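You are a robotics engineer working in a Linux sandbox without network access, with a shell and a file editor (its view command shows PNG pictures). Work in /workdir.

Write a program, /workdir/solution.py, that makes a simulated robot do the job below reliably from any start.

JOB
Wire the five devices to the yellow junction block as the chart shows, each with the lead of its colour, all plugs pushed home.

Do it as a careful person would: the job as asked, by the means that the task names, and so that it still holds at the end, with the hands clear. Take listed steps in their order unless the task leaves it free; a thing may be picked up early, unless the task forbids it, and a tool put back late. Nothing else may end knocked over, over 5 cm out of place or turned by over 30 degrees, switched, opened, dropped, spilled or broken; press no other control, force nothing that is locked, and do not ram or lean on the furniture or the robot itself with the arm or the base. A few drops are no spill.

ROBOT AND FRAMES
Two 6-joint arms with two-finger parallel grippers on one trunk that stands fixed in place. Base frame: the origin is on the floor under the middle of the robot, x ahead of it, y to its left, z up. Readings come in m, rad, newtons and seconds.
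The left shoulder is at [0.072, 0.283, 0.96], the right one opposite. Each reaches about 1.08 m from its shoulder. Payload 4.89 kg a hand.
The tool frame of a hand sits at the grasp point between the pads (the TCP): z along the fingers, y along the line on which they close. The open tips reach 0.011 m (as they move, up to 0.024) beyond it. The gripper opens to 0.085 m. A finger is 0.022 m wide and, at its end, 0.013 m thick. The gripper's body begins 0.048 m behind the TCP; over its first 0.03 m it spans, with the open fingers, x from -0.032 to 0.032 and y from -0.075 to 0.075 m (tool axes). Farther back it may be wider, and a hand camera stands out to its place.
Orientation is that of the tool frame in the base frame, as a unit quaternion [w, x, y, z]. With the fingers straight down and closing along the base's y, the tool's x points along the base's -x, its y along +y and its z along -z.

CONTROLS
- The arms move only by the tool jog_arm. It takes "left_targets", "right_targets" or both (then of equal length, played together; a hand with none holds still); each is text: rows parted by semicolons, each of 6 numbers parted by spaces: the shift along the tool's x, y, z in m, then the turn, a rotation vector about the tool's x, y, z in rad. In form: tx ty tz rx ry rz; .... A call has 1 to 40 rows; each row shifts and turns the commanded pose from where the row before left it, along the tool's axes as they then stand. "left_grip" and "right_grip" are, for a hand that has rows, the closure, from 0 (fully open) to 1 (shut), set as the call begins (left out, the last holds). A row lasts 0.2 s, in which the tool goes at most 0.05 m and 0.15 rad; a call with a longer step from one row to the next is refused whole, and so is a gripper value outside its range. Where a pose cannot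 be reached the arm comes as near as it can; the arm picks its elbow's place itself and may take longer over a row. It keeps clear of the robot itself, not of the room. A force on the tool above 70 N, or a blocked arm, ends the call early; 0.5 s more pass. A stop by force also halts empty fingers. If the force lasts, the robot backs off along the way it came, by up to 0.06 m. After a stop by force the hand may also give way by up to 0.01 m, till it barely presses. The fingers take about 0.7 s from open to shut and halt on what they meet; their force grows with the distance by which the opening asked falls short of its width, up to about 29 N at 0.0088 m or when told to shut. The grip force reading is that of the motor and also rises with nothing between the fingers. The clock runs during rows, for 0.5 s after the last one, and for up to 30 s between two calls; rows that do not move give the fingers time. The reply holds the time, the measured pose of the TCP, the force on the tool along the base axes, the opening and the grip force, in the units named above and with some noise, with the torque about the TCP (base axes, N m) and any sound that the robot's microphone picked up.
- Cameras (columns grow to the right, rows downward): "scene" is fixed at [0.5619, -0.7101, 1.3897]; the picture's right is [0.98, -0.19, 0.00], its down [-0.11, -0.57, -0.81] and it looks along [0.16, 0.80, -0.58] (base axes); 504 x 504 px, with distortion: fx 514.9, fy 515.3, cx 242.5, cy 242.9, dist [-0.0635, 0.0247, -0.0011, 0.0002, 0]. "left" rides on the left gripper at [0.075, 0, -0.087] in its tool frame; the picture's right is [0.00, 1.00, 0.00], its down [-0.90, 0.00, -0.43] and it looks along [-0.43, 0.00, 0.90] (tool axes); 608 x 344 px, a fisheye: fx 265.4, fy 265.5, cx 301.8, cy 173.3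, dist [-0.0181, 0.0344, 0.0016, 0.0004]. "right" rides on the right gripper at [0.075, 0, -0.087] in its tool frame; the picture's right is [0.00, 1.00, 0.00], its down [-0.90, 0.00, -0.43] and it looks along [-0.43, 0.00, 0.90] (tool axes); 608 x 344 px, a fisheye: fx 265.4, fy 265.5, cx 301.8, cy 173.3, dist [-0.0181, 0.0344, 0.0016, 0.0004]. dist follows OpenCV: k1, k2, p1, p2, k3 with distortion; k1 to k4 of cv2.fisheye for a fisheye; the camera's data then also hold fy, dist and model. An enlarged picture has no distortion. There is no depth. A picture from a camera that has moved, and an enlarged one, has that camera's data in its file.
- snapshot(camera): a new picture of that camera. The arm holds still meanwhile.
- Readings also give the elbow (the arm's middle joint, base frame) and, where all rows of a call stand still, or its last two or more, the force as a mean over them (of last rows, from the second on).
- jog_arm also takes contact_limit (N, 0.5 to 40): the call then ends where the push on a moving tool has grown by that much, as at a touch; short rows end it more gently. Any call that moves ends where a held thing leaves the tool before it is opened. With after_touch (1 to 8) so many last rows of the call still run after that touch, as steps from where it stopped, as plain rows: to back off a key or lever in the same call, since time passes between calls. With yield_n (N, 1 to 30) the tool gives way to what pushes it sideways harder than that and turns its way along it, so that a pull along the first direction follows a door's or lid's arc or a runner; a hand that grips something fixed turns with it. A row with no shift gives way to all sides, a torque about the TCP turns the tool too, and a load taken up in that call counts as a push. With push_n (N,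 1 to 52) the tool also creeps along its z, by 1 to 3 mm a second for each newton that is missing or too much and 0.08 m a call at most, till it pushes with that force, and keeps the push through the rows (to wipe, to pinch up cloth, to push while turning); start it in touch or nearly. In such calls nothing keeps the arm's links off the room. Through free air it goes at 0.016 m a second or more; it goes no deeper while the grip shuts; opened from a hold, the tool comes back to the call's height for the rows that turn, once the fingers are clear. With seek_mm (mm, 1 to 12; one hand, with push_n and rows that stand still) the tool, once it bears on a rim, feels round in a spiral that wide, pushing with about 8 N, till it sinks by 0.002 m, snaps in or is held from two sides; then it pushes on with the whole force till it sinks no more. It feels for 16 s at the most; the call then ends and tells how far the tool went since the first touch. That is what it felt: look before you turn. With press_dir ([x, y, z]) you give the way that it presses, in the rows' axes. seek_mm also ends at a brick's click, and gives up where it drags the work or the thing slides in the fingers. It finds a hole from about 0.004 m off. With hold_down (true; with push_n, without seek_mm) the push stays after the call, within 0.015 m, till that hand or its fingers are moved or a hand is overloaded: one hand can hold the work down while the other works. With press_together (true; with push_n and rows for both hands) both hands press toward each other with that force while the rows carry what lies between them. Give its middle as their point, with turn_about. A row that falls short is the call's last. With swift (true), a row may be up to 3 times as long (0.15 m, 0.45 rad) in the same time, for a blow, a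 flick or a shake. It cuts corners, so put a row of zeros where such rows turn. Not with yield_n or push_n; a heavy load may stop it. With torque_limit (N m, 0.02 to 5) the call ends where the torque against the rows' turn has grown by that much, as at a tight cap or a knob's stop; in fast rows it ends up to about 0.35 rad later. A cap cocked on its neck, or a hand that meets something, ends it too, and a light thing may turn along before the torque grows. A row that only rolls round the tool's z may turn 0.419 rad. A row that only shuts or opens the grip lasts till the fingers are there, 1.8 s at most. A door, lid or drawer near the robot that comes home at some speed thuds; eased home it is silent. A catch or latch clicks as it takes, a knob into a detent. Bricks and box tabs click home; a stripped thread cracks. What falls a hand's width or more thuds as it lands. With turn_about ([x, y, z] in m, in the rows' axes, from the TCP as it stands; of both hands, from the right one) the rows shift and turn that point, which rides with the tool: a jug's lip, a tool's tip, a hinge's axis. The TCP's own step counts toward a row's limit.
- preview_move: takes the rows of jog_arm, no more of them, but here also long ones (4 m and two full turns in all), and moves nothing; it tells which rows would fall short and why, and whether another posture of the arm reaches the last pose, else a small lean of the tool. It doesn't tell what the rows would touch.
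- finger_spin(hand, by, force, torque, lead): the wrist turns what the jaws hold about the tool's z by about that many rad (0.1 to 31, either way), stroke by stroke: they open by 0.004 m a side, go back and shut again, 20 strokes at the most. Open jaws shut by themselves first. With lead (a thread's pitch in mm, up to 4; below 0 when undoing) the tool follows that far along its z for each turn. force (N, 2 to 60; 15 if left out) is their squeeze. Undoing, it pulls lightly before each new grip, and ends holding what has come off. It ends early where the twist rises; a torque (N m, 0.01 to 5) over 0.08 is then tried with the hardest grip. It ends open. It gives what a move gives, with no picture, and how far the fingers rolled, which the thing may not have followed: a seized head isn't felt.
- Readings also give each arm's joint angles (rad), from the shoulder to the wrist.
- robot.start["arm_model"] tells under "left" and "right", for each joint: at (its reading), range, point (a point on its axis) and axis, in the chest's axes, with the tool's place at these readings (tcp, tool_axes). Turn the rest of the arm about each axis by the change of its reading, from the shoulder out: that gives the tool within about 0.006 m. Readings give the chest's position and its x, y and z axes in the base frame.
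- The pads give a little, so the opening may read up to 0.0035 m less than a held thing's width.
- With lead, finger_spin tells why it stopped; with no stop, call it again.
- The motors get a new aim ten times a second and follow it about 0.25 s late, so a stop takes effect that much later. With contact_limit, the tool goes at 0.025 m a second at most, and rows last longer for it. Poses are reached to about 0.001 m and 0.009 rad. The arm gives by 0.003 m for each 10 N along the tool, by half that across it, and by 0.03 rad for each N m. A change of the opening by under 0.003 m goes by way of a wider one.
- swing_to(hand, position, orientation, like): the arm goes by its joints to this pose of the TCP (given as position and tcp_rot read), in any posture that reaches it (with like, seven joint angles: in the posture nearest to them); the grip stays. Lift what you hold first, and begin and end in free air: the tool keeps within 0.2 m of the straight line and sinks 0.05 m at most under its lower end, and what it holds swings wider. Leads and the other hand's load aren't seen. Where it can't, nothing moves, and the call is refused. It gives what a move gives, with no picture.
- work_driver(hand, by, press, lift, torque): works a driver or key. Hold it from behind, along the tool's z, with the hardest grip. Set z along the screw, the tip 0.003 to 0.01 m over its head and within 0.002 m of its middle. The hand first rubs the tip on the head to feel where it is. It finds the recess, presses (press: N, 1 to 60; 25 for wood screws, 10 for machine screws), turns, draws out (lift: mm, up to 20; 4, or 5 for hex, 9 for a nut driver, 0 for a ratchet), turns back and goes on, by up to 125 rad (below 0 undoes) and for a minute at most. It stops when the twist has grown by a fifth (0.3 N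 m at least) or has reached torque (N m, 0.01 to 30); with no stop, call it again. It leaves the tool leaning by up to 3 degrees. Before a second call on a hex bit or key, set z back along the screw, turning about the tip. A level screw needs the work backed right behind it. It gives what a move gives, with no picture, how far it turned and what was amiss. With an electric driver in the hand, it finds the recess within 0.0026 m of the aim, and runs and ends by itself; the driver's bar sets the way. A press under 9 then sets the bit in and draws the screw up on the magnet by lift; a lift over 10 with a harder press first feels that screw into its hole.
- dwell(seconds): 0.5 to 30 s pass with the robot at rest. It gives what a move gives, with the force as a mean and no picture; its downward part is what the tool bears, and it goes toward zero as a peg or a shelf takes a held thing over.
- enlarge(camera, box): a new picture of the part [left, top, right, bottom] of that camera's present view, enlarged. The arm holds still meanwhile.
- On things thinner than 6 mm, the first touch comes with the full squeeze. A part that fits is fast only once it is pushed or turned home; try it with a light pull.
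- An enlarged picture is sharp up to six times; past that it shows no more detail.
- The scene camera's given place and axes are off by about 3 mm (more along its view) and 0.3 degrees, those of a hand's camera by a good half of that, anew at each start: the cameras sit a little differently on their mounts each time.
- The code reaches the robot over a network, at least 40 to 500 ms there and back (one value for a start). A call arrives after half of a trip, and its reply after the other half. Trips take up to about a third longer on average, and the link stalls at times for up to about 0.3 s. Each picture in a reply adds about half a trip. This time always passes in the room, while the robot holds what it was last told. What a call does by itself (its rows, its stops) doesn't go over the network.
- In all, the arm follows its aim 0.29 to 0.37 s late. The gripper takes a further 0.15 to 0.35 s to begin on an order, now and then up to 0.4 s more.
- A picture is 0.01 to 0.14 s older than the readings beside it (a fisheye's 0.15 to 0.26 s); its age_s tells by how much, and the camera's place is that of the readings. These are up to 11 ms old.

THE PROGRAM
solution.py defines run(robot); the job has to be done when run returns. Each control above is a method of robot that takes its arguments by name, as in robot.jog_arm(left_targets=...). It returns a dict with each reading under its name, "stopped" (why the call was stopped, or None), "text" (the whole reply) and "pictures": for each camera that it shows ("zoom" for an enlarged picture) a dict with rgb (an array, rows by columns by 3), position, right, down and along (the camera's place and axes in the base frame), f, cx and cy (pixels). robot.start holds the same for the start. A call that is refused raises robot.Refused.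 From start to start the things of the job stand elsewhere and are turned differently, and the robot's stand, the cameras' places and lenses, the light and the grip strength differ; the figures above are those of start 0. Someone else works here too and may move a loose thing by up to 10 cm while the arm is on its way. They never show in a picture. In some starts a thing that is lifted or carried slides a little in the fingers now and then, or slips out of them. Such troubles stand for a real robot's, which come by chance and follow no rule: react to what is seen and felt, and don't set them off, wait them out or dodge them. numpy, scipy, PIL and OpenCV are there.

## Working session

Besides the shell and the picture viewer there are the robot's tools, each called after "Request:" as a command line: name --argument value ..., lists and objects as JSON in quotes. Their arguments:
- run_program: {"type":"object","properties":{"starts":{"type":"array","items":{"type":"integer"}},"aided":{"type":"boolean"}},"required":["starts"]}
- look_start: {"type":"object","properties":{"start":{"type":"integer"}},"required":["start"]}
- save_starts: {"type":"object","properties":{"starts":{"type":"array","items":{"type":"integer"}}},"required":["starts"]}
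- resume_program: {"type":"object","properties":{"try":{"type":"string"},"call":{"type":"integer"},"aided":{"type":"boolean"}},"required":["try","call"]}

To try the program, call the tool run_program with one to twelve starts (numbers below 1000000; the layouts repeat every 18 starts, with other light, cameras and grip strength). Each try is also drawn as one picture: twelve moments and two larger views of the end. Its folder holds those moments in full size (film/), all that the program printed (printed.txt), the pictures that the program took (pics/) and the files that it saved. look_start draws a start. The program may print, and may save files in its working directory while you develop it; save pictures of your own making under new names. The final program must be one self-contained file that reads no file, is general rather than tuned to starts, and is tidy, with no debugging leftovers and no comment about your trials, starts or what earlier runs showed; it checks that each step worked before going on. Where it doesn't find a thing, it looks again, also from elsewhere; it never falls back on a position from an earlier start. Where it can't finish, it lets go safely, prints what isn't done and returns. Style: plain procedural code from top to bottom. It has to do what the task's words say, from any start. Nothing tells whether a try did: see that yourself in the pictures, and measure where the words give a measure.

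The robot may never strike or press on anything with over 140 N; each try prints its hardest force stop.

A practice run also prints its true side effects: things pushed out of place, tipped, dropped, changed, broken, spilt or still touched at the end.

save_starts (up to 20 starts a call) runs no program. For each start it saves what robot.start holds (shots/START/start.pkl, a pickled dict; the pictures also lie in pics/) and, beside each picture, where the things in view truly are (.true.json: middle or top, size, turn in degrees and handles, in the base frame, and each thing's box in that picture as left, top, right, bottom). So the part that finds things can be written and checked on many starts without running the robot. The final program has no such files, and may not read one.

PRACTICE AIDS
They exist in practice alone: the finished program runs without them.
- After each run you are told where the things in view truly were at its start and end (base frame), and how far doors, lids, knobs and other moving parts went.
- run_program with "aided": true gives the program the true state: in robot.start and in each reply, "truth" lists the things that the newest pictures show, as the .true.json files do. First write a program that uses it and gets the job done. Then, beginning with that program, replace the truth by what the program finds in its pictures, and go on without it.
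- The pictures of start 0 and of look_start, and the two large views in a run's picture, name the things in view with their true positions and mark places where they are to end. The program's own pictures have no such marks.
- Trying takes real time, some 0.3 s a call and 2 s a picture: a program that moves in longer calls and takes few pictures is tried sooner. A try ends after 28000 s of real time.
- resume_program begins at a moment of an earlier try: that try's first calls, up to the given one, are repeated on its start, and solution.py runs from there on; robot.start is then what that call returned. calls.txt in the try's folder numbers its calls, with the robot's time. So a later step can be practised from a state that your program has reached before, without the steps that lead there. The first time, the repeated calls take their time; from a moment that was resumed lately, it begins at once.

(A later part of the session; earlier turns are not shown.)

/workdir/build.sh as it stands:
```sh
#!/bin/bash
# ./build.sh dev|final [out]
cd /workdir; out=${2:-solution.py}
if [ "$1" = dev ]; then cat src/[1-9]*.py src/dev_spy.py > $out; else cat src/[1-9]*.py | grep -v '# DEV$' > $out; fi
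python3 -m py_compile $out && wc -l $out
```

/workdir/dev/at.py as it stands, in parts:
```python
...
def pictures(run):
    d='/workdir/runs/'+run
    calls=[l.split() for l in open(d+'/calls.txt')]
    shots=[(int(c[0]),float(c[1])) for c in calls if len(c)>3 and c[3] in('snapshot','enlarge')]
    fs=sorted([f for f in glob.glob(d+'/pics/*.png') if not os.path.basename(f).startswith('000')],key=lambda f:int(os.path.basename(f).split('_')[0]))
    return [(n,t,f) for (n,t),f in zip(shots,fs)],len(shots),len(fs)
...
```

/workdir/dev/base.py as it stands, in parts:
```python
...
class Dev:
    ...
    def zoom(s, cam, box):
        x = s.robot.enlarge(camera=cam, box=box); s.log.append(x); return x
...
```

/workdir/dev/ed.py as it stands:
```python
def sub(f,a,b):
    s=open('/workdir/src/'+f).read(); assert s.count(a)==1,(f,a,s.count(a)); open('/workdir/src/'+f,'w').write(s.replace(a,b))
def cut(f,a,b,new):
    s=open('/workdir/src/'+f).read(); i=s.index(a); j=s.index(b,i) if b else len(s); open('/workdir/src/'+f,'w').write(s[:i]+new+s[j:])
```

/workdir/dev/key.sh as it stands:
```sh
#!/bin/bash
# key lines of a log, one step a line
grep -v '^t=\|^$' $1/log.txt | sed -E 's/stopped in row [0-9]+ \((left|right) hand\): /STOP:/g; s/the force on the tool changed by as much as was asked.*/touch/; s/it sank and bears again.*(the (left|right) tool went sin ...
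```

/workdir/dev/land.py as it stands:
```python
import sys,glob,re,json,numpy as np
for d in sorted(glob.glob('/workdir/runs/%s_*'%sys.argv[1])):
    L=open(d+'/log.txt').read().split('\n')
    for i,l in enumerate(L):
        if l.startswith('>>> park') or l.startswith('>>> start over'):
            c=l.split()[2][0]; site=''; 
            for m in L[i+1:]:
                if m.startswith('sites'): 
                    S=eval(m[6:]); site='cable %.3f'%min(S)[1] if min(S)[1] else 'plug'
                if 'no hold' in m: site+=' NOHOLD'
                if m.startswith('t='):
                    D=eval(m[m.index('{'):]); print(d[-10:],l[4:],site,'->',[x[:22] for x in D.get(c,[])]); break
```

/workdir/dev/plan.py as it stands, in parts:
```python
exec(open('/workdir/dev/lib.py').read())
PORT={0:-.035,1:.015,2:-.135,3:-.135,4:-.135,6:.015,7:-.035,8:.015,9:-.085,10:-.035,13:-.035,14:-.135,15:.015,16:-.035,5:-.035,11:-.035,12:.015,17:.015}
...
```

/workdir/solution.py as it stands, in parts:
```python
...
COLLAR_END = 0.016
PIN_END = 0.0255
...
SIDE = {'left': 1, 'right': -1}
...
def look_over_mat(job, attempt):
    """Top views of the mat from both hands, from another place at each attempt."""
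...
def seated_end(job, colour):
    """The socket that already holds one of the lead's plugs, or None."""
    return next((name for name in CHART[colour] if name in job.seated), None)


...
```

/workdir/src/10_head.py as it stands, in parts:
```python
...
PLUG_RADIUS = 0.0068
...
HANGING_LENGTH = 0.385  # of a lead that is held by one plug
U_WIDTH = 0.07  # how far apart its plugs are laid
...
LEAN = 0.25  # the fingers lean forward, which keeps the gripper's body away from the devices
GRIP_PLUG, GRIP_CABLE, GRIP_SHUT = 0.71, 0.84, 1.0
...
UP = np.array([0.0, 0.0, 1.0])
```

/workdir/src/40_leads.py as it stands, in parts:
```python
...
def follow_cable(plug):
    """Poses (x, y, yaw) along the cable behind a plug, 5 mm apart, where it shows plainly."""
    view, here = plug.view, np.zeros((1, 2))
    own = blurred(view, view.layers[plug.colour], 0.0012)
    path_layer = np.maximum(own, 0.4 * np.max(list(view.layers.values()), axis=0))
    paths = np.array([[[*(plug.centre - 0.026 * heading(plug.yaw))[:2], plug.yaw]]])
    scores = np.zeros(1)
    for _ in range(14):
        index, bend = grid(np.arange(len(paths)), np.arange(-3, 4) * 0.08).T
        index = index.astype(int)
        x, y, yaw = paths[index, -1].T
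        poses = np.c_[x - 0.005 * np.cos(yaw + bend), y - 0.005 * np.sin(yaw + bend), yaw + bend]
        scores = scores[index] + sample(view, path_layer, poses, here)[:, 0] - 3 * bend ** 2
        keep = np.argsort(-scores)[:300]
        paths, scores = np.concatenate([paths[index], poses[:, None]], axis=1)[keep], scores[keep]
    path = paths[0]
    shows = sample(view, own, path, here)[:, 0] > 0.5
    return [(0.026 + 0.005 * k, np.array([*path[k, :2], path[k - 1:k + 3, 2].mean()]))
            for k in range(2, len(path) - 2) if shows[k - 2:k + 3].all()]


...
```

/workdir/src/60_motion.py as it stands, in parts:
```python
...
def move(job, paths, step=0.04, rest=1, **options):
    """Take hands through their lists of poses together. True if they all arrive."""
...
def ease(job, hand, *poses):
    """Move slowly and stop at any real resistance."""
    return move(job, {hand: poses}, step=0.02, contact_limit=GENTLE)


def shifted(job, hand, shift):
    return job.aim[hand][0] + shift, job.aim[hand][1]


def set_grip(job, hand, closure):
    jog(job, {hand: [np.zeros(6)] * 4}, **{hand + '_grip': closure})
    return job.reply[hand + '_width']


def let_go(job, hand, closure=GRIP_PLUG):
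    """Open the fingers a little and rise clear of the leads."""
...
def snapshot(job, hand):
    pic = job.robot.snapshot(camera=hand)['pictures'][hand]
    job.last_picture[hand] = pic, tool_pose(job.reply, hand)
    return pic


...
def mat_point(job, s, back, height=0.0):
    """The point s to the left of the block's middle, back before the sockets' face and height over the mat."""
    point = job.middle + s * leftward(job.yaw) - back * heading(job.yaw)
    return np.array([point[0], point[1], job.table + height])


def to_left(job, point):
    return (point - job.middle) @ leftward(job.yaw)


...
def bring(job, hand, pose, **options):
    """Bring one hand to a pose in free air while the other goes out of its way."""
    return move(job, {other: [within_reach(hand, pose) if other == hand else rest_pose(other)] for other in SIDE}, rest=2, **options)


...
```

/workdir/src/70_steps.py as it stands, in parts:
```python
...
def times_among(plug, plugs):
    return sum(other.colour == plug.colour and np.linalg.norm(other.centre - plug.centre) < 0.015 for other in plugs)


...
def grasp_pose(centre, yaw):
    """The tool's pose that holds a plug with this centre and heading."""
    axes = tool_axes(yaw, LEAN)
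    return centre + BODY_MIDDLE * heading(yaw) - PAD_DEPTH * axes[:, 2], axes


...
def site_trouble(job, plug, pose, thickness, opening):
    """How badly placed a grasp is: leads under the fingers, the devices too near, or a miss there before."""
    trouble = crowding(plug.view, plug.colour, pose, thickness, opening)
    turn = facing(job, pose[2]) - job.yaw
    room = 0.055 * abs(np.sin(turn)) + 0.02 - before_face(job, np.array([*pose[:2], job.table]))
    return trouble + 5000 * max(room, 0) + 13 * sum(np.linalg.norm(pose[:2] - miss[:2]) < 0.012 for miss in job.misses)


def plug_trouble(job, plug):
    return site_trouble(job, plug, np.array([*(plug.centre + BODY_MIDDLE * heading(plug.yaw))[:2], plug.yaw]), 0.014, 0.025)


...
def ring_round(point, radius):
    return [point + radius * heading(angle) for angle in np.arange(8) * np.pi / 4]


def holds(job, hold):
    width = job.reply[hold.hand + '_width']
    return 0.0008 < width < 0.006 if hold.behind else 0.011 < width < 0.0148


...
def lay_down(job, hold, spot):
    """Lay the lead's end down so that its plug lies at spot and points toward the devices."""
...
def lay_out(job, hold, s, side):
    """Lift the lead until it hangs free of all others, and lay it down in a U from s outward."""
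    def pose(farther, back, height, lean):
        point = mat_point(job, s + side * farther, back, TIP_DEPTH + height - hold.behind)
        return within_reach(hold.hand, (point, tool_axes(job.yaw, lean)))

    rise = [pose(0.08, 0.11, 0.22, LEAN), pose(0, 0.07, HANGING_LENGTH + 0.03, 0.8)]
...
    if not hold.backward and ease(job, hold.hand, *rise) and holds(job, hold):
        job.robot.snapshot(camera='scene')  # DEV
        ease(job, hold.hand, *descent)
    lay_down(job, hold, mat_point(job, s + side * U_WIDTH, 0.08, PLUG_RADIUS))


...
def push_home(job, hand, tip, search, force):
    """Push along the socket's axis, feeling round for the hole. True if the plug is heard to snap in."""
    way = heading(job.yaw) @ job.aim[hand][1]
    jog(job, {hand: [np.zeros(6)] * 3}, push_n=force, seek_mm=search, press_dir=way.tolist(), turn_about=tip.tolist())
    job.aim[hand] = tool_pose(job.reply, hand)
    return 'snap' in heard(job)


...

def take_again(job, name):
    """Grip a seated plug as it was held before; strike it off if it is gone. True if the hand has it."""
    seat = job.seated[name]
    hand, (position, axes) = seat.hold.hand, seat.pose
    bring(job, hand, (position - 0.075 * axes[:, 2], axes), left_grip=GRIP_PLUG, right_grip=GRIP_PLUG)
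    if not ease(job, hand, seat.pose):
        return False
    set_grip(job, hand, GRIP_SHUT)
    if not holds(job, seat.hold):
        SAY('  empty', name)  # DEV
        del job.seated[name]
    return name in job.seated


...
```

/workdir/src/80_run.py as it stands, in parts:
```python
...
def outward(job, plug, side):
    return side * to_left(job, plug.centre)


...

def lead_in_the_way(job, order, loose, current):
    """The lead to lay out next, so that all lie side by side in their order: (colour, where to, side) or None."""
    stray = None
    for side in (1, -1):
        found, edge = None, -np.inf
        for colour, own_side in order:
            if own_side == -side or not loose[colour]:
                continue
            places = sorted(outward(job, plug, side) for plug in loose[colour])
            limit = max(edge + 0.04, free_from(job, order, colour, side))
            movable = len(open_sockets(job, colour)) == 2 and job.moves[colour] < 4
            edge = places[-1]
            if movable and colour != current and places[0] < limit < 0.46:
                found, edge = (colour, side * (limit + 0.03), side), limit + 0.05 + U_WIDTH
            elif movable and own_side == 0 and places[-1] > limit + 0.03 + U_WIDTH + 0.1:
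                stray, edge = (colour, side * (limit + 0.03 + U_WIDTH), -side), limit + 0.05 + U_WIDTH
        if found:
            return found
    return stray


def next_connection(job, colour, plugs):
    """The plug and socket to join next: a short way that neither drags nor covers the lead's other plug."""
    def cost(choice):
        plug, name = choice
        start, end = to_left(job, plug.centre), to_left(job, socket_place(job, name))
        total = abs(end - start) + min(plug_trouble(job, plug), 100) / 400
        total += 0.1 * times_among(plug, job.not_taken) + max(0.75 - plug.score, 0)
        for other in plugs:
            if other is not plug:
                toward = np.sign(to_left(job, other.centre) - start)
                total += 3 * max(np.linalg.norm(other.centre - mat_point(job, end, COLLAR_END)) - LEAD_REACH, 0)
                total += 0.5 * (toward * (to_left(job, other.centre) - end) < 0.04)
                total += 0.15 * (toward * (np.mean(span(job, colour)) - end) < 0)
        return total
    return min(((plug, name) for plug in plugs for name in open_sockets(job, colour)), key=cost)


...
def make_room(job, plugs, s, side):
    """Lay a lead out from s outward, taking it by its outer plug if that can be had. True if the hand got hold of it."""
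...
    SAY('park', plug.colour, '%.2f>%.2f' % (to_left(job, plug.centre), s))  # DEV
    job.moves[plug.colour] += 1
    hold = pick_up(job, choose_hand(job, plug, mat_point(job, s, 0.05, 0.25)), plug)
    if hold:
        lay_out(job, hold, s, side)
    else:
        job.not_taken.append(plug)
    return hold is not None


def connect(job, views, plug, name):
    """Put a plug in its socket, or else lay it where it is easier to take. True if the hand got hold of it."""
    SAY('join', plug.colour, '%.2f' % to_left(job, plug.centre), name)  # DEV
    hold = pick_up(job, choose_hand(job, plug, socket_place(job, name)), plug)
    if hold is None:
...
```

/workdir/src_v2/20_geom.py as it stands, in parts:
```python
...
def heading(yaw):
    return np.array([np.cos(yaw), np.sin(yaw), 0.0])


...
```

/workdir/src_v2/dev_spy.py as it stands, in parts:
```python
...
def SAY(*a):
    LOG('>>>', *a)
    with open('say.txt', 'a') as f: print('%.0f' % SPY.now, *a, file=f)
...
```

View /tmp/a.png

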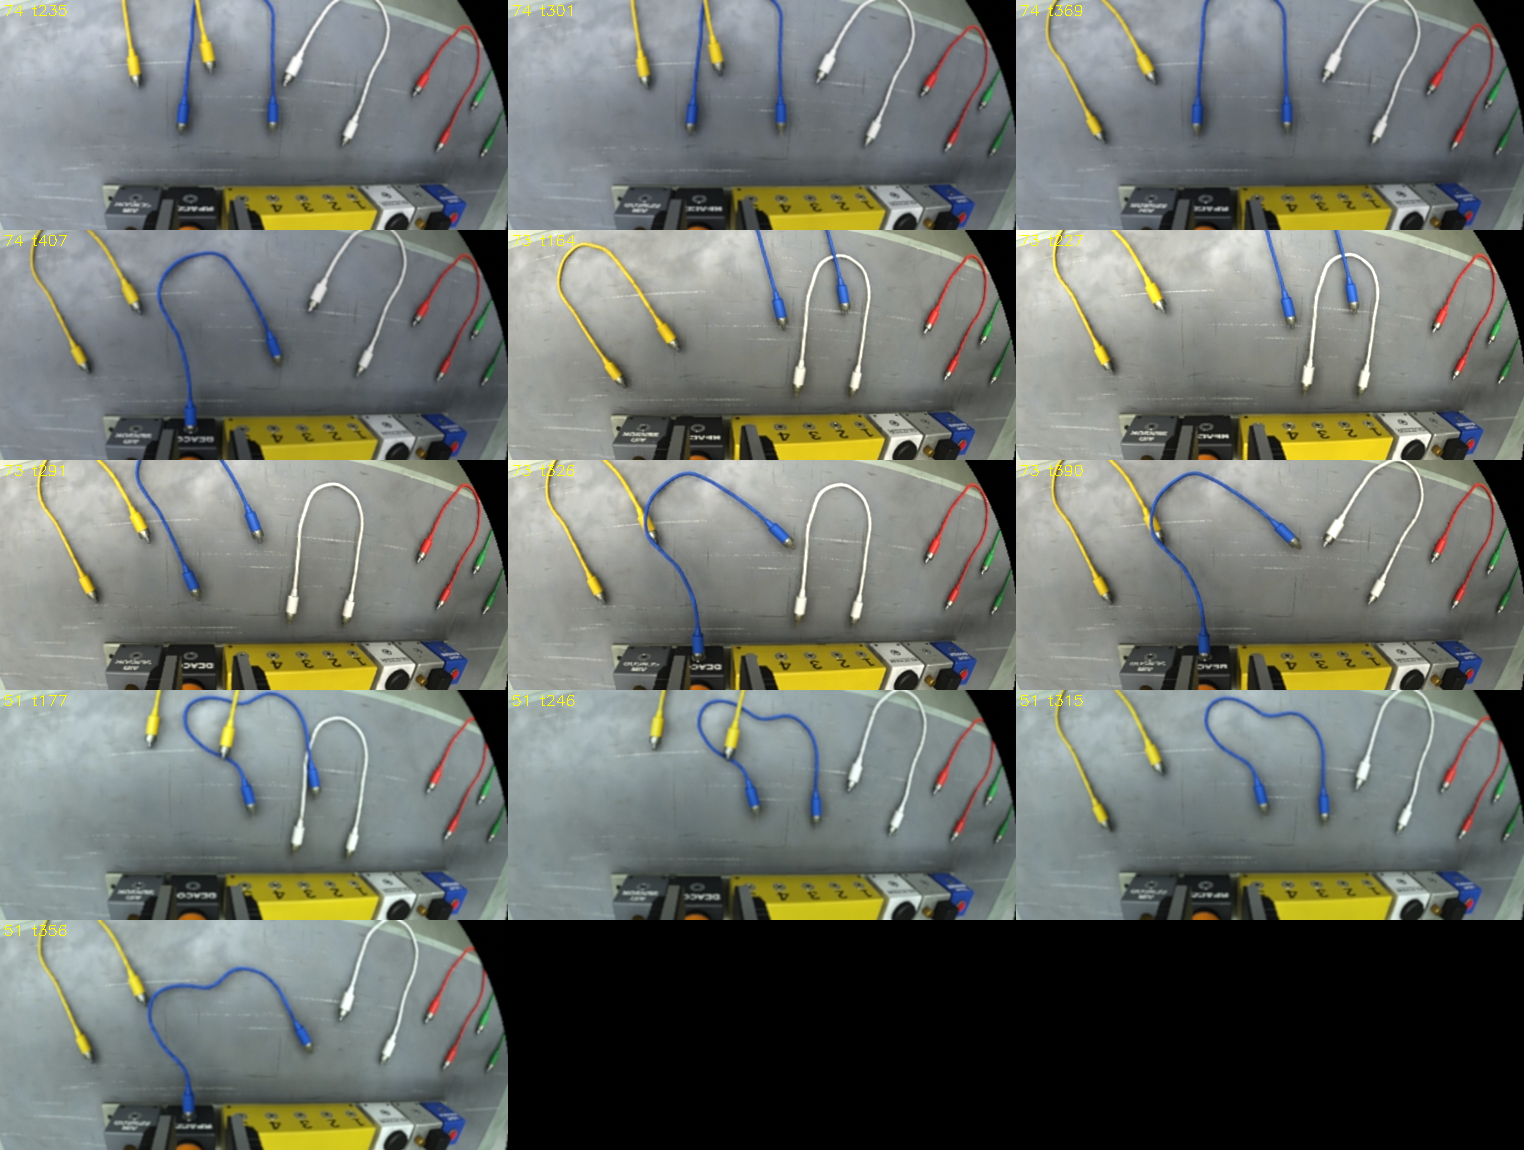

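```bash
cd /workdir && python3 - <<'E'
exec(open('dev/ed.py').read())
F='70_steps.py'
sub(F,"+ 13 * sum(np.linalg.norm(pose[:2] - miss[:2]) < 0.012 for","+ 60 * sum(np.linalg.norm(pose[:2] - miss[:2]) < 0.02 for")
sub(F,'''            return hold
        ease(job, hand, hold.grasp)
    job.misses.append(centre)
''','''            return hold
        if holds(job, hold):
            job.misses.append(centre)
            ease(job, hand, hold.grasp)
    else:
        job.misses.append(centre)
''')
sub(F,'''pose(0, 0.07, HANGING_LENGTH + 0.03, 0.8)]
    descent = [pose(0, 0.16 + hold.behind, HANGING_LENGTH - 0.16, LEAN), pose(U_WIDTH, 0.16 + hold.behind, HANGING_LENGTH - 0.24, LEAN)]''',
'''pose(0, 0.055, HANGING_LENGTH + 0.03, 0.8)]
    back = 0.125 + hold.behind
    descent = [pose(0, back, HANGING_LENGTH - 0.17, LEAN), pose(0.05, back, HANGING_LENGTH - 0.245, LEAN)]''')
sub(F,"        job.robot.snapshot(camera='scene')  # DEV\n","")
cut(F,'def take_again(',None,'''def take_again(job, seat, deeper=0.0):
    """Shut the fingers round a seated plug as they held it before. False if something is in their way."""
    hand, (position, axes) = seat.hold.hand, seat.pose
    bring(job, hand, (position - 0.075 * axes[:, 2], axes), left_grip=GRIP_PLUG, right_grip=GRIP_PLUG)
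    arrived = ease(job, hand, seat.pose, (position - deeper * UP, axes))
    if arrived:
        set_grip(job, hand, GRIP_SHUT)
    return arrived


def unplug(job, name):
    """Pull a plug out of its socket, even if it sags there. True if the hand then holds it."""
    SAY('  unplug', name)  # DEV
    hold = job.seated[name].hold
    if not take_again(job, job.seated[name], deeper=0.008):
        return False
    del job.seated[name]
    move(job, {hold.hand: [shifted(job, hold.hand, -0.03 * heading(job.yaw))]}, step=0.005, contact_limit=20)
    return ease(job, hold.hand, shifted(job, hold.hand, 0.05 * UP)) and holds(job, hold)


def press_all_home(job):
    """Push each seated plug in once more. One that is no longer where it was put is taken out, to be plugged in anew."""
    for name, seat in sorted(job.seated.items(), key=lambda item: (item[1].hold.hand, item[1].centre[1])):
        SAY('  press', name)  # DEV
        hand = seat.hold.hand
        arrived = take_again(job, seat)
        if arrived and holds(job, seat.hold):
            push_home(job, hand, seat.tip, 1, 20)
        elif arrived:
            let_go(job, hand)
            if unplug(job, name):
                lay_down(job, seat.hold, mat_point(job, to_left(job, seat.centre), 0.08, PLUG_RADIUS))
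        let_go(job, hand)
    job.pop_heard = False


def start_over(job, name, s, side):
    """Unplug a lead whose other plug can't be got at, and lay it out afresh."""
    SAY('start over', name, '%.2f' % s)  # DEV
    hold = job.seated[name].hold
    if unplug(job, name):
        job.pop_heard = False
        lay_out(job, hold, s, side)
    else:
        let_go(job, hold.hand)

''')
sub('40_leads.py',"for _ in range(14):","for _ in range(22):")
F='80_run.py'
sub(F,'''                stray, edge = (colour, side * (limit + 0.03 + U_WIDTH), -side), limit + 0.05 + U_WIDTH
''','''                stray, edge = (colour, side * (limit + 0.03 + U_WIDTH), -side), limit + 0.05 + U_WIDTH
            elif movable and colour == current and stray is None and awkward(job, loose[colour]):
                stray = colour, side * (limit + 0.03), side
''')
sub(F,'''def lead_in_the_way(''','''def awkward(job, plugs):
    """True unless both of a lead's plugs are in sight with room for the fingers."""
    return len(plugs) < 2 or max(plug_trouble(job, plug) for plug in plugs) > 50


def lead_in_the_way(''')
sub(F,'''    plug = max(plugs, key=lambda plug: outward(job, plug, side) - 0.06 * times_among(plug, job.not_taken) - max(0.75 - plug.score, 0))
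''','''    plug = min(plugs, key=lambda plug: hindrance(job, plug) - 2.5 * outward(job, plug, side))
''')
sub(F,'''        total = abs(end - start) + min(plug_trouble(job, plug), 100) / 400
        total += 0.1 * times_among(plug, job.not_taken) + max(0.75 - plug.score, 0)
''','''        total = abs(end - start) + hindrance(job, plug)
''')
sub(F,'''def next_connection(''','''def hindrance(job, plug):
    """Grows with leads round a plug, with failed tries to take it, and with doubt that it is a plug."""
    return min(plug_trouble(job, plug), 100) / 400 + 0.1 * times_among(plug, job.not_taken) + 2 * max(0.75 - plug.score, 0)


def next_connection(''')
E
sed -n '/^def pick_up/,/^def carry/p' src/70_steps.py | tail -24; sed -n '/^def look_again/,/^def ring/p' src/70_steps.py | head -3; grep -n "ring_round(plug.centre - 0.025" src/70_steps.py
```

```text
        position[2] = job.table + TIP_DEPTH

    ease(job, hand, (position, axes))
    hold = SimpleNamespace(hand=hand, colour=plug.colour, behind=behind, opening=opening, plug=seen)
    if job.reply[hand + '_position'][2] < position[2] + 0.005:
        set_grip(job, hand, GRIP_SHUT)
    if holds(job, hold):
        position, axes = tool_pose(job.reply, hand)
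        hold.centre = (centre - position) @ axes * [1, 0, 1]
        hold.axis = heading(yaw) @ axes * [1, 0, 1]
        hold.grasp = position, axes
        hold.backward = facing(job, yaw) != wrap(yaw)
        if ease(job, hand, shifted(job, hand, 0.06 * UP)) and holds(job, hold):
            return hold
        if holds(job, hold):
            job.misses.append(centre)
            ease(job, hand, hold.grasp)
    else:
        job.misses.append(centre)
    let_go(job, hand, opening)
    return None


def carry(job, hold, pose):
def look_again(job, hand, plug, points, size, res):
    """The same plug in a close view from where the hand is now, or None if it isn't there any more."""
    view = top_view(close_view(job, hand, points), plug.centre, (size, size), res)
165:    seen = look_again(job, hand, plug, ring_round(plug.centre - 0.025 * heading(plug.yaw), 0.075), 0.2, 0.0005)
```

```bash
cd /workdir && python3 - <<'E'
exec(open('dev/ed.py').read())
F='70_steps.py'
sub(F,"ring_round(plug.centre - 0.025 * heading(plug.yaw), 0.075), 0.2, 0.0005)","ring_round(plug.centre - 0.04 * heading(plug.yaw), 0.095), 0.27, 0.0005)")
sub(F,'''    move(job, {hold.hand: [shifted(job, hold.hand, -0.03 * heading(job.yaw))]}, step=0.005, contact_limit=20)
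''','''    earlier_pop = job.pop_heard
    move(job, {hold.hand: [shifted(job, hold.hand, -0.03 * heading(job.yaw))]}, step=0.005, contact_limit=20)
    job.pop_heard = earlier_pop
''')
sub(F,"        let_go(job, hand)\n    job.pop_heard = False\n","        let_go(job, hand)\n")
sub(F,'''to be plugged in anew."""
''','''to be plugged in anew."""
    job.pop_heard = False
''')
sub(F,"        job.pop_heard = False\n        lay_out(","        lay_out(")
E
cat > dev/harness.py <<'E'

# resume harness: STATE = (face, port3 y, {socket: hand})
_S = {'light barrier': .285, 'stop valve': .215, 'buzzer': .145, 'beacon': -.145, 'air sensor': -.215, **{'port %d' % (k + 1): .08 - .04 * k for k in range(5)}}
def locate_block(job):
    return np.zeros(3)
def survey_sockets(job, block):
    job.middle = np.array([STATE[0], STATE[1], .785]); job.yaw = 0.0; job.table = .74
    job.sockets = {h: {n: job.middle + [0, s, 0] for n, s in _S.items()} for h in SIDE}
    for name, hand in STATE[2].items():
        c = job.sockets[hand][name] - [COLLAR_END, 0, 0]; p, R = grasp_pose(c - [0.002, 0, 0], 0.0)
        hold = SimpleNamespace(hand=hand, behind=0.0, opening=GRIP_PLUG, centre=(c - p) @ R, axis=heading(0) @ R, grasp=(p, R), backward=False)
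        job.seated[name] = SimpleNamespace(hold=hold, pose=(p, R), tip=hold.centre + PIN_END * hold.axis, centre=c)
    return True
def order_of_work(job, loose):
    return [('blue', 0), ('white', 1), ('red', 1), ('green', 1), ('yellow', -1)]
def feel_table(job, views):
    pass
E
./build.sh dev; cat dev/harness.py >> solution.py; cat >> solution.py <<'E'
STATE = (0.84, -0.035, {'beacon': 'right', 'port 5': 'right', 'port 4': 'right', 'buzzer': 'left', 'light barrier': 'left'})
_turn = lead_in_turn
def lead_in_turn(job, order):
    return _turn(job, order[:3])
def press_all_home(job):
    job.pop_heard = False
E
sed -n '298,304p' runs/014_start85/calls.txt
```

```text
1096 solution.py
298 850.7 s jog_arm
299 853.0 s jog_arm
300 856.4 s jog_arm
301 859.9 s jog_arm
302 860.5 s snapshot
303 861.2 s snapshot
304 865.7 s jog_arm
```

Request:
resume_program --try "014_start85" --call 301 --aided true

```text
start 85: the program ran to its end; ended at 930 s after 20 calls; force stops 0; side effects: none; picture: runs/017_start85/film.png
truly, at the start (base frame, m): green lead middle [0.642, 0.29, 0.743]; green plug middle [0.742, 0.347, 0.746], turned -83.0 degrees; green plug middle [0.752, 0.257, 0.746], turned -83.0 degrees; red lead middle [0.596, 0.039, 0.743]; red plug middle [0.684, 0.111, 0.746], turned -74.0 degrees; red plug middle [0.709, 0.025, 0.746], turned -74.0 degrees; white lead middle [0.674, 0.047, 0.744]; white plug middle [0.79, 0.042, 0.746], turned -118.0 degrees; white plug middle [0.747, -0.038, 0.746], turned -118.0 degrees; blue lead middle [0.632, -0.141, 0.743]; blue plug middle [0.737, -0.097, 0.746], turned -91.0 degrees; blue plug middle [0.736, -0.187, 0.746], turned -91.0 degrees; yellow lead middle [0.655, -0.281, 0.743];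 yellow plug middle [0.765, -0.251, 0.746], turned -98.0 degrees; yellow plug middle [0.753, -0.34, 0.746], turned -98.0 degrees
truly, at the end (base frame, m): green lead middle [0.645, 0.395, 0.743]; green plug middle [0.76, 0.408, 0.746], turned -99.0 degrees; green plug middle [0.738, 0.356, 0.746], turned -88.0 degrees; red lead middle [0.707, 0.095, 0.762]; red plug middle [0.824, 0.045, 0.785], turned -90.0 degrees; red plug middle [0.732, 0.013, 0.746], turned -143.0 degrees; white lead middle [0.718, -0.022, 0.757]; white plug middle [0.816, 0.049, 0.747], turned -83.0 degrees; white plug middle [0.824, -0.075, 0.785], turned -90.0 degrees; blue lead middle [0.721, -0.148, 0.764]; blue plug middle [0.824, -0.115, 0.785], turned -90.0 degrees; blue plug middle [0.824, -0.18, 0.785], turned -90.0 degrees; yellow lead middle [0.655, -0.281, 0.743]; yellow plug middle [0.765, -0.251, 0.746], turned -98.0 degrees; yellow plug middle [0.753, -0.34, 0.746], turned -98.0 degrees
Not done: yellow lead to port 2, yellow lead to air sensor, green lead to port 3, green lead to stop valve.
```

```bash
cd /workdir && cut -c1-260 runs/017_start85/log.txt; cat runs/017_start85/calls.txt | tail -22 | head -4; ls runs/017_start85/pics; python3 - <<'E'
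import cv2,glob,numpy as np
fs=sorted(glob.glob('/workdir/runs/017_start85/pics/*zoom.png'))[-3:]+sorted(glob.glob('/workdir/runs/017_start85/pics/*left.png'))[-1:]
ims=[cv2.imread(f) for f in fs]; ims=[cv2.resize(i,None,fx=400/i.shape[0],fy=400/i.shape[0]) for i in ims]
cv2.imwrite('/tmp/a.png',np.hstack(ims))
E
```

```text
order [('blue', 0), ('white', 1), ('red', 1), ('green', 1), ('yellow', -1)]

t=877 red {'r': ['0.332/0.088/36 s0.88'], 'y': ['-0.216/0.076/-8 s0.87', '-0.305/0.088/-9 s0.86'], 'g': ['0.392/0.107/2 s0.89', '0.445/0.086/-8 s0.87'], 'w': [], 'b': []}
>>> join red 0.33 port 1
look red 0.330/0.086/35 s0.93 err -2.5 -1.1 0.8 yaw -0 tilt 90
sites [(-15, 0.0)]
  #9 886.5 l [0.7454 0.2885 0.8481] F [-0.8, -0.5, -0.2] w 0.0247  
last 0.332/0.083/36 s0.88 err 0.6 0.7 0.8 yaw 1 tilt 90
height 6.6 miss 0.7
  #11 891.6 l [0.7455 0.2886 0.7666] F [-0.2, 0.1, 0.3] w 0.0247 contact_limit  
  #12 893.9 l [0.7455 0.2886 0.7666] F [1.0, 0.5, -0.1] w 0.0127  
  #13 897.5 l [0.7453 0.2885 0.8287] F [-0.4, 0.6, -0.1] w 0.0127 contact_limit  
  #14 911.5 l [0.7864 0.0452 0.8061] F [0.1, 0.0, 0.5] w 0.0127 contact_limit  
held slide [0.8 0.  0.8] pitch 7.0 err [-2.7  0.2  1.1] tilt 96 score 0.50
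marks [([0.2, 0.4], 0.56), ([-13.0, -8.0], 0.28)]
  #16 915.4 l [0.7977 0.0449 0.8058] F [0.3, 0.3, 0.5] w 0.0127 contact_limit  
  #17 920.2 l [0.8137 0.045  0.8072] F [-0.5, 0.3, -0.3] w 0.0127 seek_mm stopped in row 3 (left hand): it sank and bears again, or is held from two sides; the commanded pose is now the measured one the left tool went since the first touch: [0.0082, 0.0006, 0.
  #18 922.6 l [0.8137 0.045  0.8072] F [0.2, 0.2, -0.3] w 0.0247  
  #19 926.0 l [0.8066 0.0449 0.8592] F [0.1, 0.5, -0.2] w 0.0252 contact_limit  
300 868.4 s jog_arm
301 871.8 s jog_arm
302 873.5 s jog_arm
303 873.9 s snapshot
354_left.json
354_left.png
355_right.json
355_right.png
357_left.json
357_left.png
358_right.json
358_right.png
360_zoom.json
360_zoom.png
362_zoom.json
362_zoom.png
368_zoom.json
368_zoom.png
```

View /tmp/a.png

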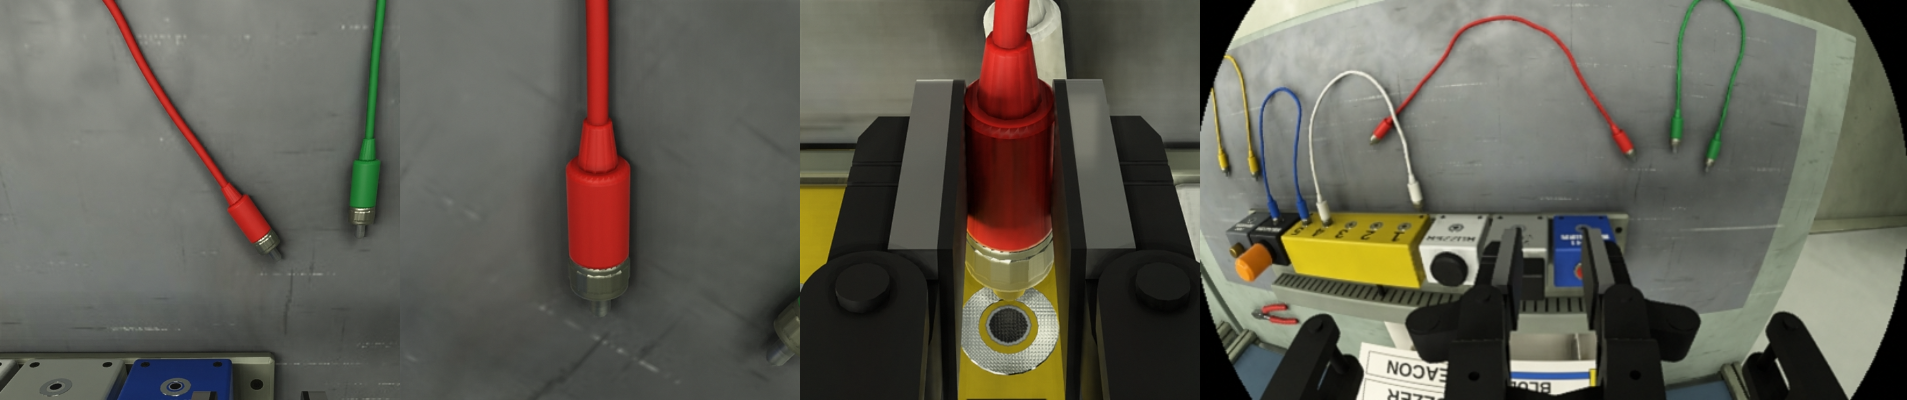

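```bash
cd /workdir && ./build.sh dev && cat > dev/stress.py <<'E'

_way, _connect = lead_in_the_way, connect
FORCED = set()
def lead_in_the_way(job, order, loose, current):
    if job.middle[1] > -0.1:
        return _way(job, order, {c: (v if c == current else []) for c, v in loose.items()}, current)
    return _way(job, order, loose, current)
def connect(job, views, plug, name):
    if job.middle[1] < -0.1 and plug.colour in ('white', 'green', 'yellow') and plug.colour not in FORCED and seated_end(job, plug.colour):
        return False
    got = _connect(job, views, plug, name)
    if job.middle[1] < -0.1 and plug.colour == 'blue' and len(job.seated) == 2 and 'blue' not in FORCED:
        FORCED.add('blue')
        for n, d in (('beacon', 0.006), ('port 5', 0.0045)):
            seat = job.seated[n]
            take_again(job, seat)
            move(job, {seat.hold.hand: [shifted(job, seat.hold.hand, np.array([-d, 0, -d]))]}, step=0.002, contact_limit=25)
            let_go(job, seat.hold.hand)
        look_over_mat(job, 0)
        press_all_home(job)
    return got
_over = start_over
def start_over(job, name, s, side):
    FORCED.add(job.seated[name].hold.colour)
    _over(job, name, s, side)
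_press = press_all_home
def press_all_home(job):
    if len(job.seated) < 10:
        _press(job)
    job.pop_heard = False
E
cat dev/stress.py >> solution.py
```

```text
1096 solution.py
```

Request:
run_program --starts '[4,10]' --aided true

```text
start 4: the program ran to its end; ended at 1313 s after 418 calls; force stops 0; side effects: none; picture: runs/018_start4/film.png
truly, at the start (base frame, m): green lead middle [0.679, 0.199, 0.743]; green plug middle [0.764, 0.275, 0.746], turned -71.0 degrees; green plug middle [0.793, 0.189, 0.746], turned -71.0 degrees; red lead middle [0.593, -0.067, 0.743]; red plug middle [0.683, 0.005, 0.746], turned -75.0 degrees; red plug middle [0.706, -0.082, 0.746], turned -75.0 degrees; white lead middle [0.671, -0.222, 0.743]; white plug middle [0.76, -0.152, 0.746], turned -79.0 degrees; white plug middle [0.784, -0.239, 0.746], turned -73.0 degrees; blue lead middle [0.644, -0.242, 0.744]; blue plug middle [0.747, -0.207, 0.746], turned -95.0 degrees; blue plug middle [0.752, -0.285, 0.746], turned -93.0 degrees; yellow lead middle [0.619, -0.411, 0.743]; yellow plug middle [0.711, -0.343, 0.746], turned -77.0 degrees; yellow plug middle [0.732, -0.43, 0.746], turned -77.0 degrees
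truly, at the end (base frame, m): green lead middle [0.731, -0.026, 0.782]; green plug middle [0.824, 0.08, 0.785], turned -89.0 degrees; green plug middle [0.823, -0.134, 0.786], turned -90.0 degrees; red lead middle [0.729, 0.046, 0.78]; red plug middle [0.823, 0.15, 0.785], turned -89.0 degrees; red plug middle [0.824, -0.055, 0.785], turned -90.0 degrees; white lead middle [0.731, -0.075, 0.77]; white plug middle [0.823, -0.175, 0.785], turned -91.0 degrees; white plug middle [0.824, 0.01, 0.786], turned 90.0 degrees; blue lead middle [0.721, -0.248, 0.764]; blue plug middle [0.824, -0.215, 0.785], turned -90.0 degrees; blue plug middle [0.824, -0.28, 0.785], turned -90.0 degrees; yellow lead middle [0.741, -0.221, 0.779]; yellow plug middle [0.824, -0.095, 0.785], turned -90.0 degrees; yellow plug middle [0.824, -0.35, 0.785], turned -91.0 degrees
All five devices are wired.

start 10: the program ran to its end; ended at 877 s after 289 calls; force stops 0; side effects: none; picture: runs/018_start10/film.png
truly, at the start (base frame, m): green lead middle [0.657, 0.252, 0.743]; green plug middle [0.723, 0.345, 0.746], turned -59.0 degrees; green plug middle [0.77, 0.268, 0.746], turned -59.0 degrees; red lead middle [0.625, 0.039, 0.744]; red plug middle [0.725, 0.095, 0.746], turned -84.0 degrees; red plug middle [0.734, 0.006, 0.746], turned -83.0 degrees; white lead middle [0.686, -0.006, 0.743]; white plug middle [0.784, 0.052, 0.746], turned -82.0 degrees; white plug middle [0.796, -0.037, 0.746], turned -82.0 degrees; blue lead middle [0.678, -0.155, 0.743]; blue plug middle [0.766, -0.082, 0.746], turned -74.0 degrees; blue plug middle [0.791, -0.169, 0.746], turned -74.0 degrees; yellow lead middle [0.657, -0.364, 0.743]; yellow plug middle [0.734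, -0.279, 0.746], turned -65.0 degrees; yellow plug middle [0.771, -0.361, 0.746], turned -65.0 degrees
truly, at the end (base frame, m): green lead middle [0.738, 0.073, 0.778]; green plug middle [0.824, -0.035, 0.785], turned -91.0 degrees; green plug middle [0.824, 0.18, 0.785], turned -89.0 degrees; red lead middle [0.752, 0.146, 0.775]; red plug middle [0.822, 0.045, 0.786], turned -92.0 degrees; red plug middle [0.824, 0.249, 0.785], turned -89.0 degrees; white lead middle [0.729, 0.018, 0.764]; white plug middle [0.824, 0.11, 0.785], turned -89.0 degrees; white plug middle [0.824, -0.075, 0.785], turned -90.0 degrees; blue lead middle [0.722, -0.148, 0.765]; blue plug middle [0.823, -0.115, 0.786], turned -89.0 degrees; blue plug middle [0.823, -0.18, 0.786], turned -89.0 degrees; yellow lead middle [0.745, -0.122, 0.783]; yellow plug middle [0.823, -0.249, 0.785], turned -91.0 degrees; yellow plug middle [0.823, 0.005, 0.786], turned -88.0 degrees
All five devices are wired.
```

```bash
cd /workdir; cat > dev/say.sh <<'E'
#!/bin/bash
for d in /workdir/runs/$1*; do echo -n "$(basename $d): "; grep -v "${2:-press}" $d/say.txt | tr '\n' ';' | sed 's/  */ /g; s/join /J/g; s/park /P/g; s/port /p/g; s/light barrier/LB/g; s/stop valve/SV/g; s/air sensor/AS/g; s/\(0\.0[0-9][0-9]\)00000[0-9]*/\1/g'; echo; done
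E
chmod +x dev/say.sh; dev/say.sh 018 xxx; python3 dev/land.py 018; dev/key.sh runs/018_start4 600 | grep -A1 'press\|unplug' | cut -c1-420 | head -14
```

```text
018_start10: 29 Jblue -0.13 beacon;62 Jblue -0.04 p5;99 Jwhite 0.00 p4;133 Jwhite 0.09 buzzer;171 Pred 0.04>0.21;239 Pred 0.22>0.21;304 Pred 0.28>0.21;365 Pred 0.17>0.21;430 Jred 0.27 LB;446 relay 0.051 False True;463 Jred 0.35 LB;501 Jred 0.23 p1;519 relay 0.036 False True;542 Jred 0.20 p1;628 relay 0.0 False True;650 Jred 0.06 p1;695 Jgreen 0.31 SV;734 Jgreen 0.39 p3;786 Jyellow -0.25 AS;825 Jyellow -0.33 p2;
018_start4: 35 Pgreen 0.41>0.38;101 Pred 0.14>0.22;170 Pwhite -0.02>-0.00;238 Jblue -0.15 beacon;278 Jblue -0.04 p5;302 no hold;307 Jblue -0.04 p5;383 press beacon;419 press p5;455 Jwhite 0.00 p4;499 no hold;502 no hold;507 no hold;511 no hold;515 no hold;519 start over p4 -0.01;519 unplug p4;585 Jwhite 0.02 p4;633 Jwhite 0.04 buzzer;663 relay 0.0 False True;679 Jwhite 0.15 buzzer;718 Jred 0.28 LB;756 Jred 0.19 p1;803 Jgreen 0.37 SV;850 no hold;854 no hold;858 no hold;862 no hold;867 not seen green;867 no hold;871 start over SV 0.36;871 unplug SV;940 Jgreen 0.39 SV;989 Jgreen 0.31 p3;1046 Jyellow -0.21 AS;1091 no hold;1095 no hold;1100 no hold;1104 no hold;1108 no hold;1112 start over AS -0.22;1112 unplug AS;1179 Jyellow -0.25 AS;1206 no hold;1210 Jyellow -0.24 AS;1256 Jyellow -0.29 p2;
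18_start10 park red 0.04>0.21 plug -> ['0.221/0.155/-72 s0.91', '0.279/0.082/2 s0.90']
18_start10 park red 0.22>0.21 plug -> ['0.220/0.166/-90 s0.91', '0.282/0.082/-42 s0.90 ']
18_start10 park red 0.28>0.21 cable 0.041 -> ['0.273/0.082/-16 s0.90', '0.174/0.144/-69 s0.90']
18_start10 park red 0.17>0.21 plug -> ['0.229/0.183/-81 s0.91', '0.274/0.079/-40 s0.90']
018_start4 park green 0.41>0.38 plug -> ['0.370/0.141/-9 s0.89', '0.446/0.083/-15 s0.85']
018_start4 park red 0.14>0.22 plug -> ['0.209/0.134/-10 s0.90', '0.285/0.080/-13 s0.89']
018_start4 park white -0.02>-0.00 plug -> ['0.004/0.125/0 s0.86', '0.066/0.074/-15 s0.82']
018_start4 start over port 4 -0.01  -> []
018_start4 start over stop valve 0.36  -> []
018_start4 start over air sensor -0.22  -> []
>>> press beacon| #122 412.6 r [ 0.8152 -0.2791 0.8074] F [-7.1, 4.3, 2.9] w 0.013 seek_mm the right tool went since the first touch: [0.0009, 0.0002, 0.0001]|
>>> press port 5| #128 445.2 r [ 0.8159 -0.215 0.807 ] F [-6.2, 1.5, -2.4] w 0.0128 seek_mm the right tool went since the first touch: [0.0002, 0.0, 0.0]|
>>> join white 0.00 port 4|look white 0.002/0.127/0 s0.91 err -0.1 -0.3 0.1 yaw 0 tilt 90|last 0.001/0.125/0 s0.86 err 1.7 -1.0 0.1 yaw 0 tilt 90|height 4.2 miss 0.4|held slide [-0.8 -0.3 -0.3] pitch 0.5 err [ 0.4 -0.8 0.1] tilt 90 score 0.53|marks [([-0.0, 1.7], 0.65), ([12.1, -7.3], 0.34)]| #144 489.4 r [ 0.814 -0.1743 0.8057] F [-0.6, 0.0, 0.5] w 0.0129 seek_mm STOP:went[0.0069, 0.0004, 0.0002] heard: snap STOP:sa
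--
>>> unplug port 4| #168 533.7 r [ 0.7836 -0.1728 0.7974] F [-0.3, -0.2, 0.4] w 0.0128 contact_limit heard: pop|
>>> join white 0.02 port 4|look white 0.014/0.139/-80 s0.92 err -0.1 1.1 0.1 yaw 0 tilt 90|last 0.009/0.140/-81 s0.76 err -0.9 -4.1 0.1 yaw -1 tilt 90|height 8.1 miss 0.2|held slide [ 1.7 0.5 -0.6] pitch 1.0 err [ 1.6 0.2 -0.6] tilt 90 score 0.45|marks [([0.6, 2.0], 0.63), ([10.9, -7.6], 0.32)]| #188 624.0 r [ 0.812 -0.1752 0.8065] F [0.1, 0.5, 0.8] w 0.0126 seek_mm STOP:went[0.0065, 0.0003, -0.0001] heard: snap STOP
--
>>> unplug stop valve| #291 885.1 l [0.788 0.08 0.7982] F [0.9, 0.3, 1.0] w 0.0128 contact_limit heard: pop|
>>> join green 0.39 stop valve|look green 0.384/0.136/-74 s0.94 err 2.3 -0.1 0.1 yaw -0 tilt 90|last 0.379/0.136/-73 s0.88 err 2.0 -5.0 0.1 yaw 1 tilt 90|height 7.9 miss 0.1|held slide [1.6 1.1 2.4] pitch 5.1 err [2.2 1.3 1.8] tilt 93 score 0.46|marks [([1.3, 0.4], 0.63), ([-11.1, -13.4], 0.42)]| #311 980.3 l [0.8146 0.08 0.806 ] F [-1.0, -1.0, 0.0] w 0.013 seek_mm STOP:went[0.0067, -0.0001, 0.0003] heard: snap STOP:
--
>>> unplug air sensor| #367 1127.4 r [ 0.7851 -0.3475 0.7997] F [0.1, 0.9, -1.5] w 0.0125 contact_limit heard: pop|
>>> join yellow -0.25 air sensor|look yellow -0.248/0.133/70 s0.94 err 0.6 -0.5 0.1 yaw -1 tilt 90|last -0.244/0.132/70 s0.87 err 2.4 4.0 0.1 yaw -0 tilt 90|height 6.9 miss 1.0| #383 1200.4 r [ 0.7024 -0.3905 0.8256] F [-1.4, -0.5, 0.4] w 0.0 contact_limit STOP:the held thing left the tool; the commanded pose is now the measured one STOP:the held thing left the tool; the commanded pose is now the measured one|
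```

```bash
cd /workdir && cat > dev/ov.py <<'E'
"""ov.py run side t0 t1 : cropped overview pictures at the first-attempt place"""
import sys; sys.path.insert(0,'/workdir/dev')
from at import pictures
import cv2,numpy as np
ims=[]
for spec in sys.argv[1:]:
    run,kind,t0,t1=spec.split(':'); last=-99
    for n,t,f in pictures(run)[0]:
        if float(t0)<=t<=float(t1) and f.endswith(kind+'.png'):
            if t-last>12:
                im=cv2.imread(f)[:240,0:500] if kind=='left' else cv2.imread(f)[:240,108:608]
                im=im.copy(); cv2.putText(im,'%s t%.0f'%(run.split('start')[1],t),(3,15),0,0.5,(0,255,255),1); ims.append(im)
            last=t
while len(ims)%3: ims.append(ims[0]*0)
cv2.imwrite('/tmp/a.png',np.vstack([np.hstack(ims[i:i+3]) for i in range(0,len(ims),3)]))
E
python3 dev/ov.py 018_start4:left:480:1180 018_start4:right:1180:1320
```

```text
(no output)
```

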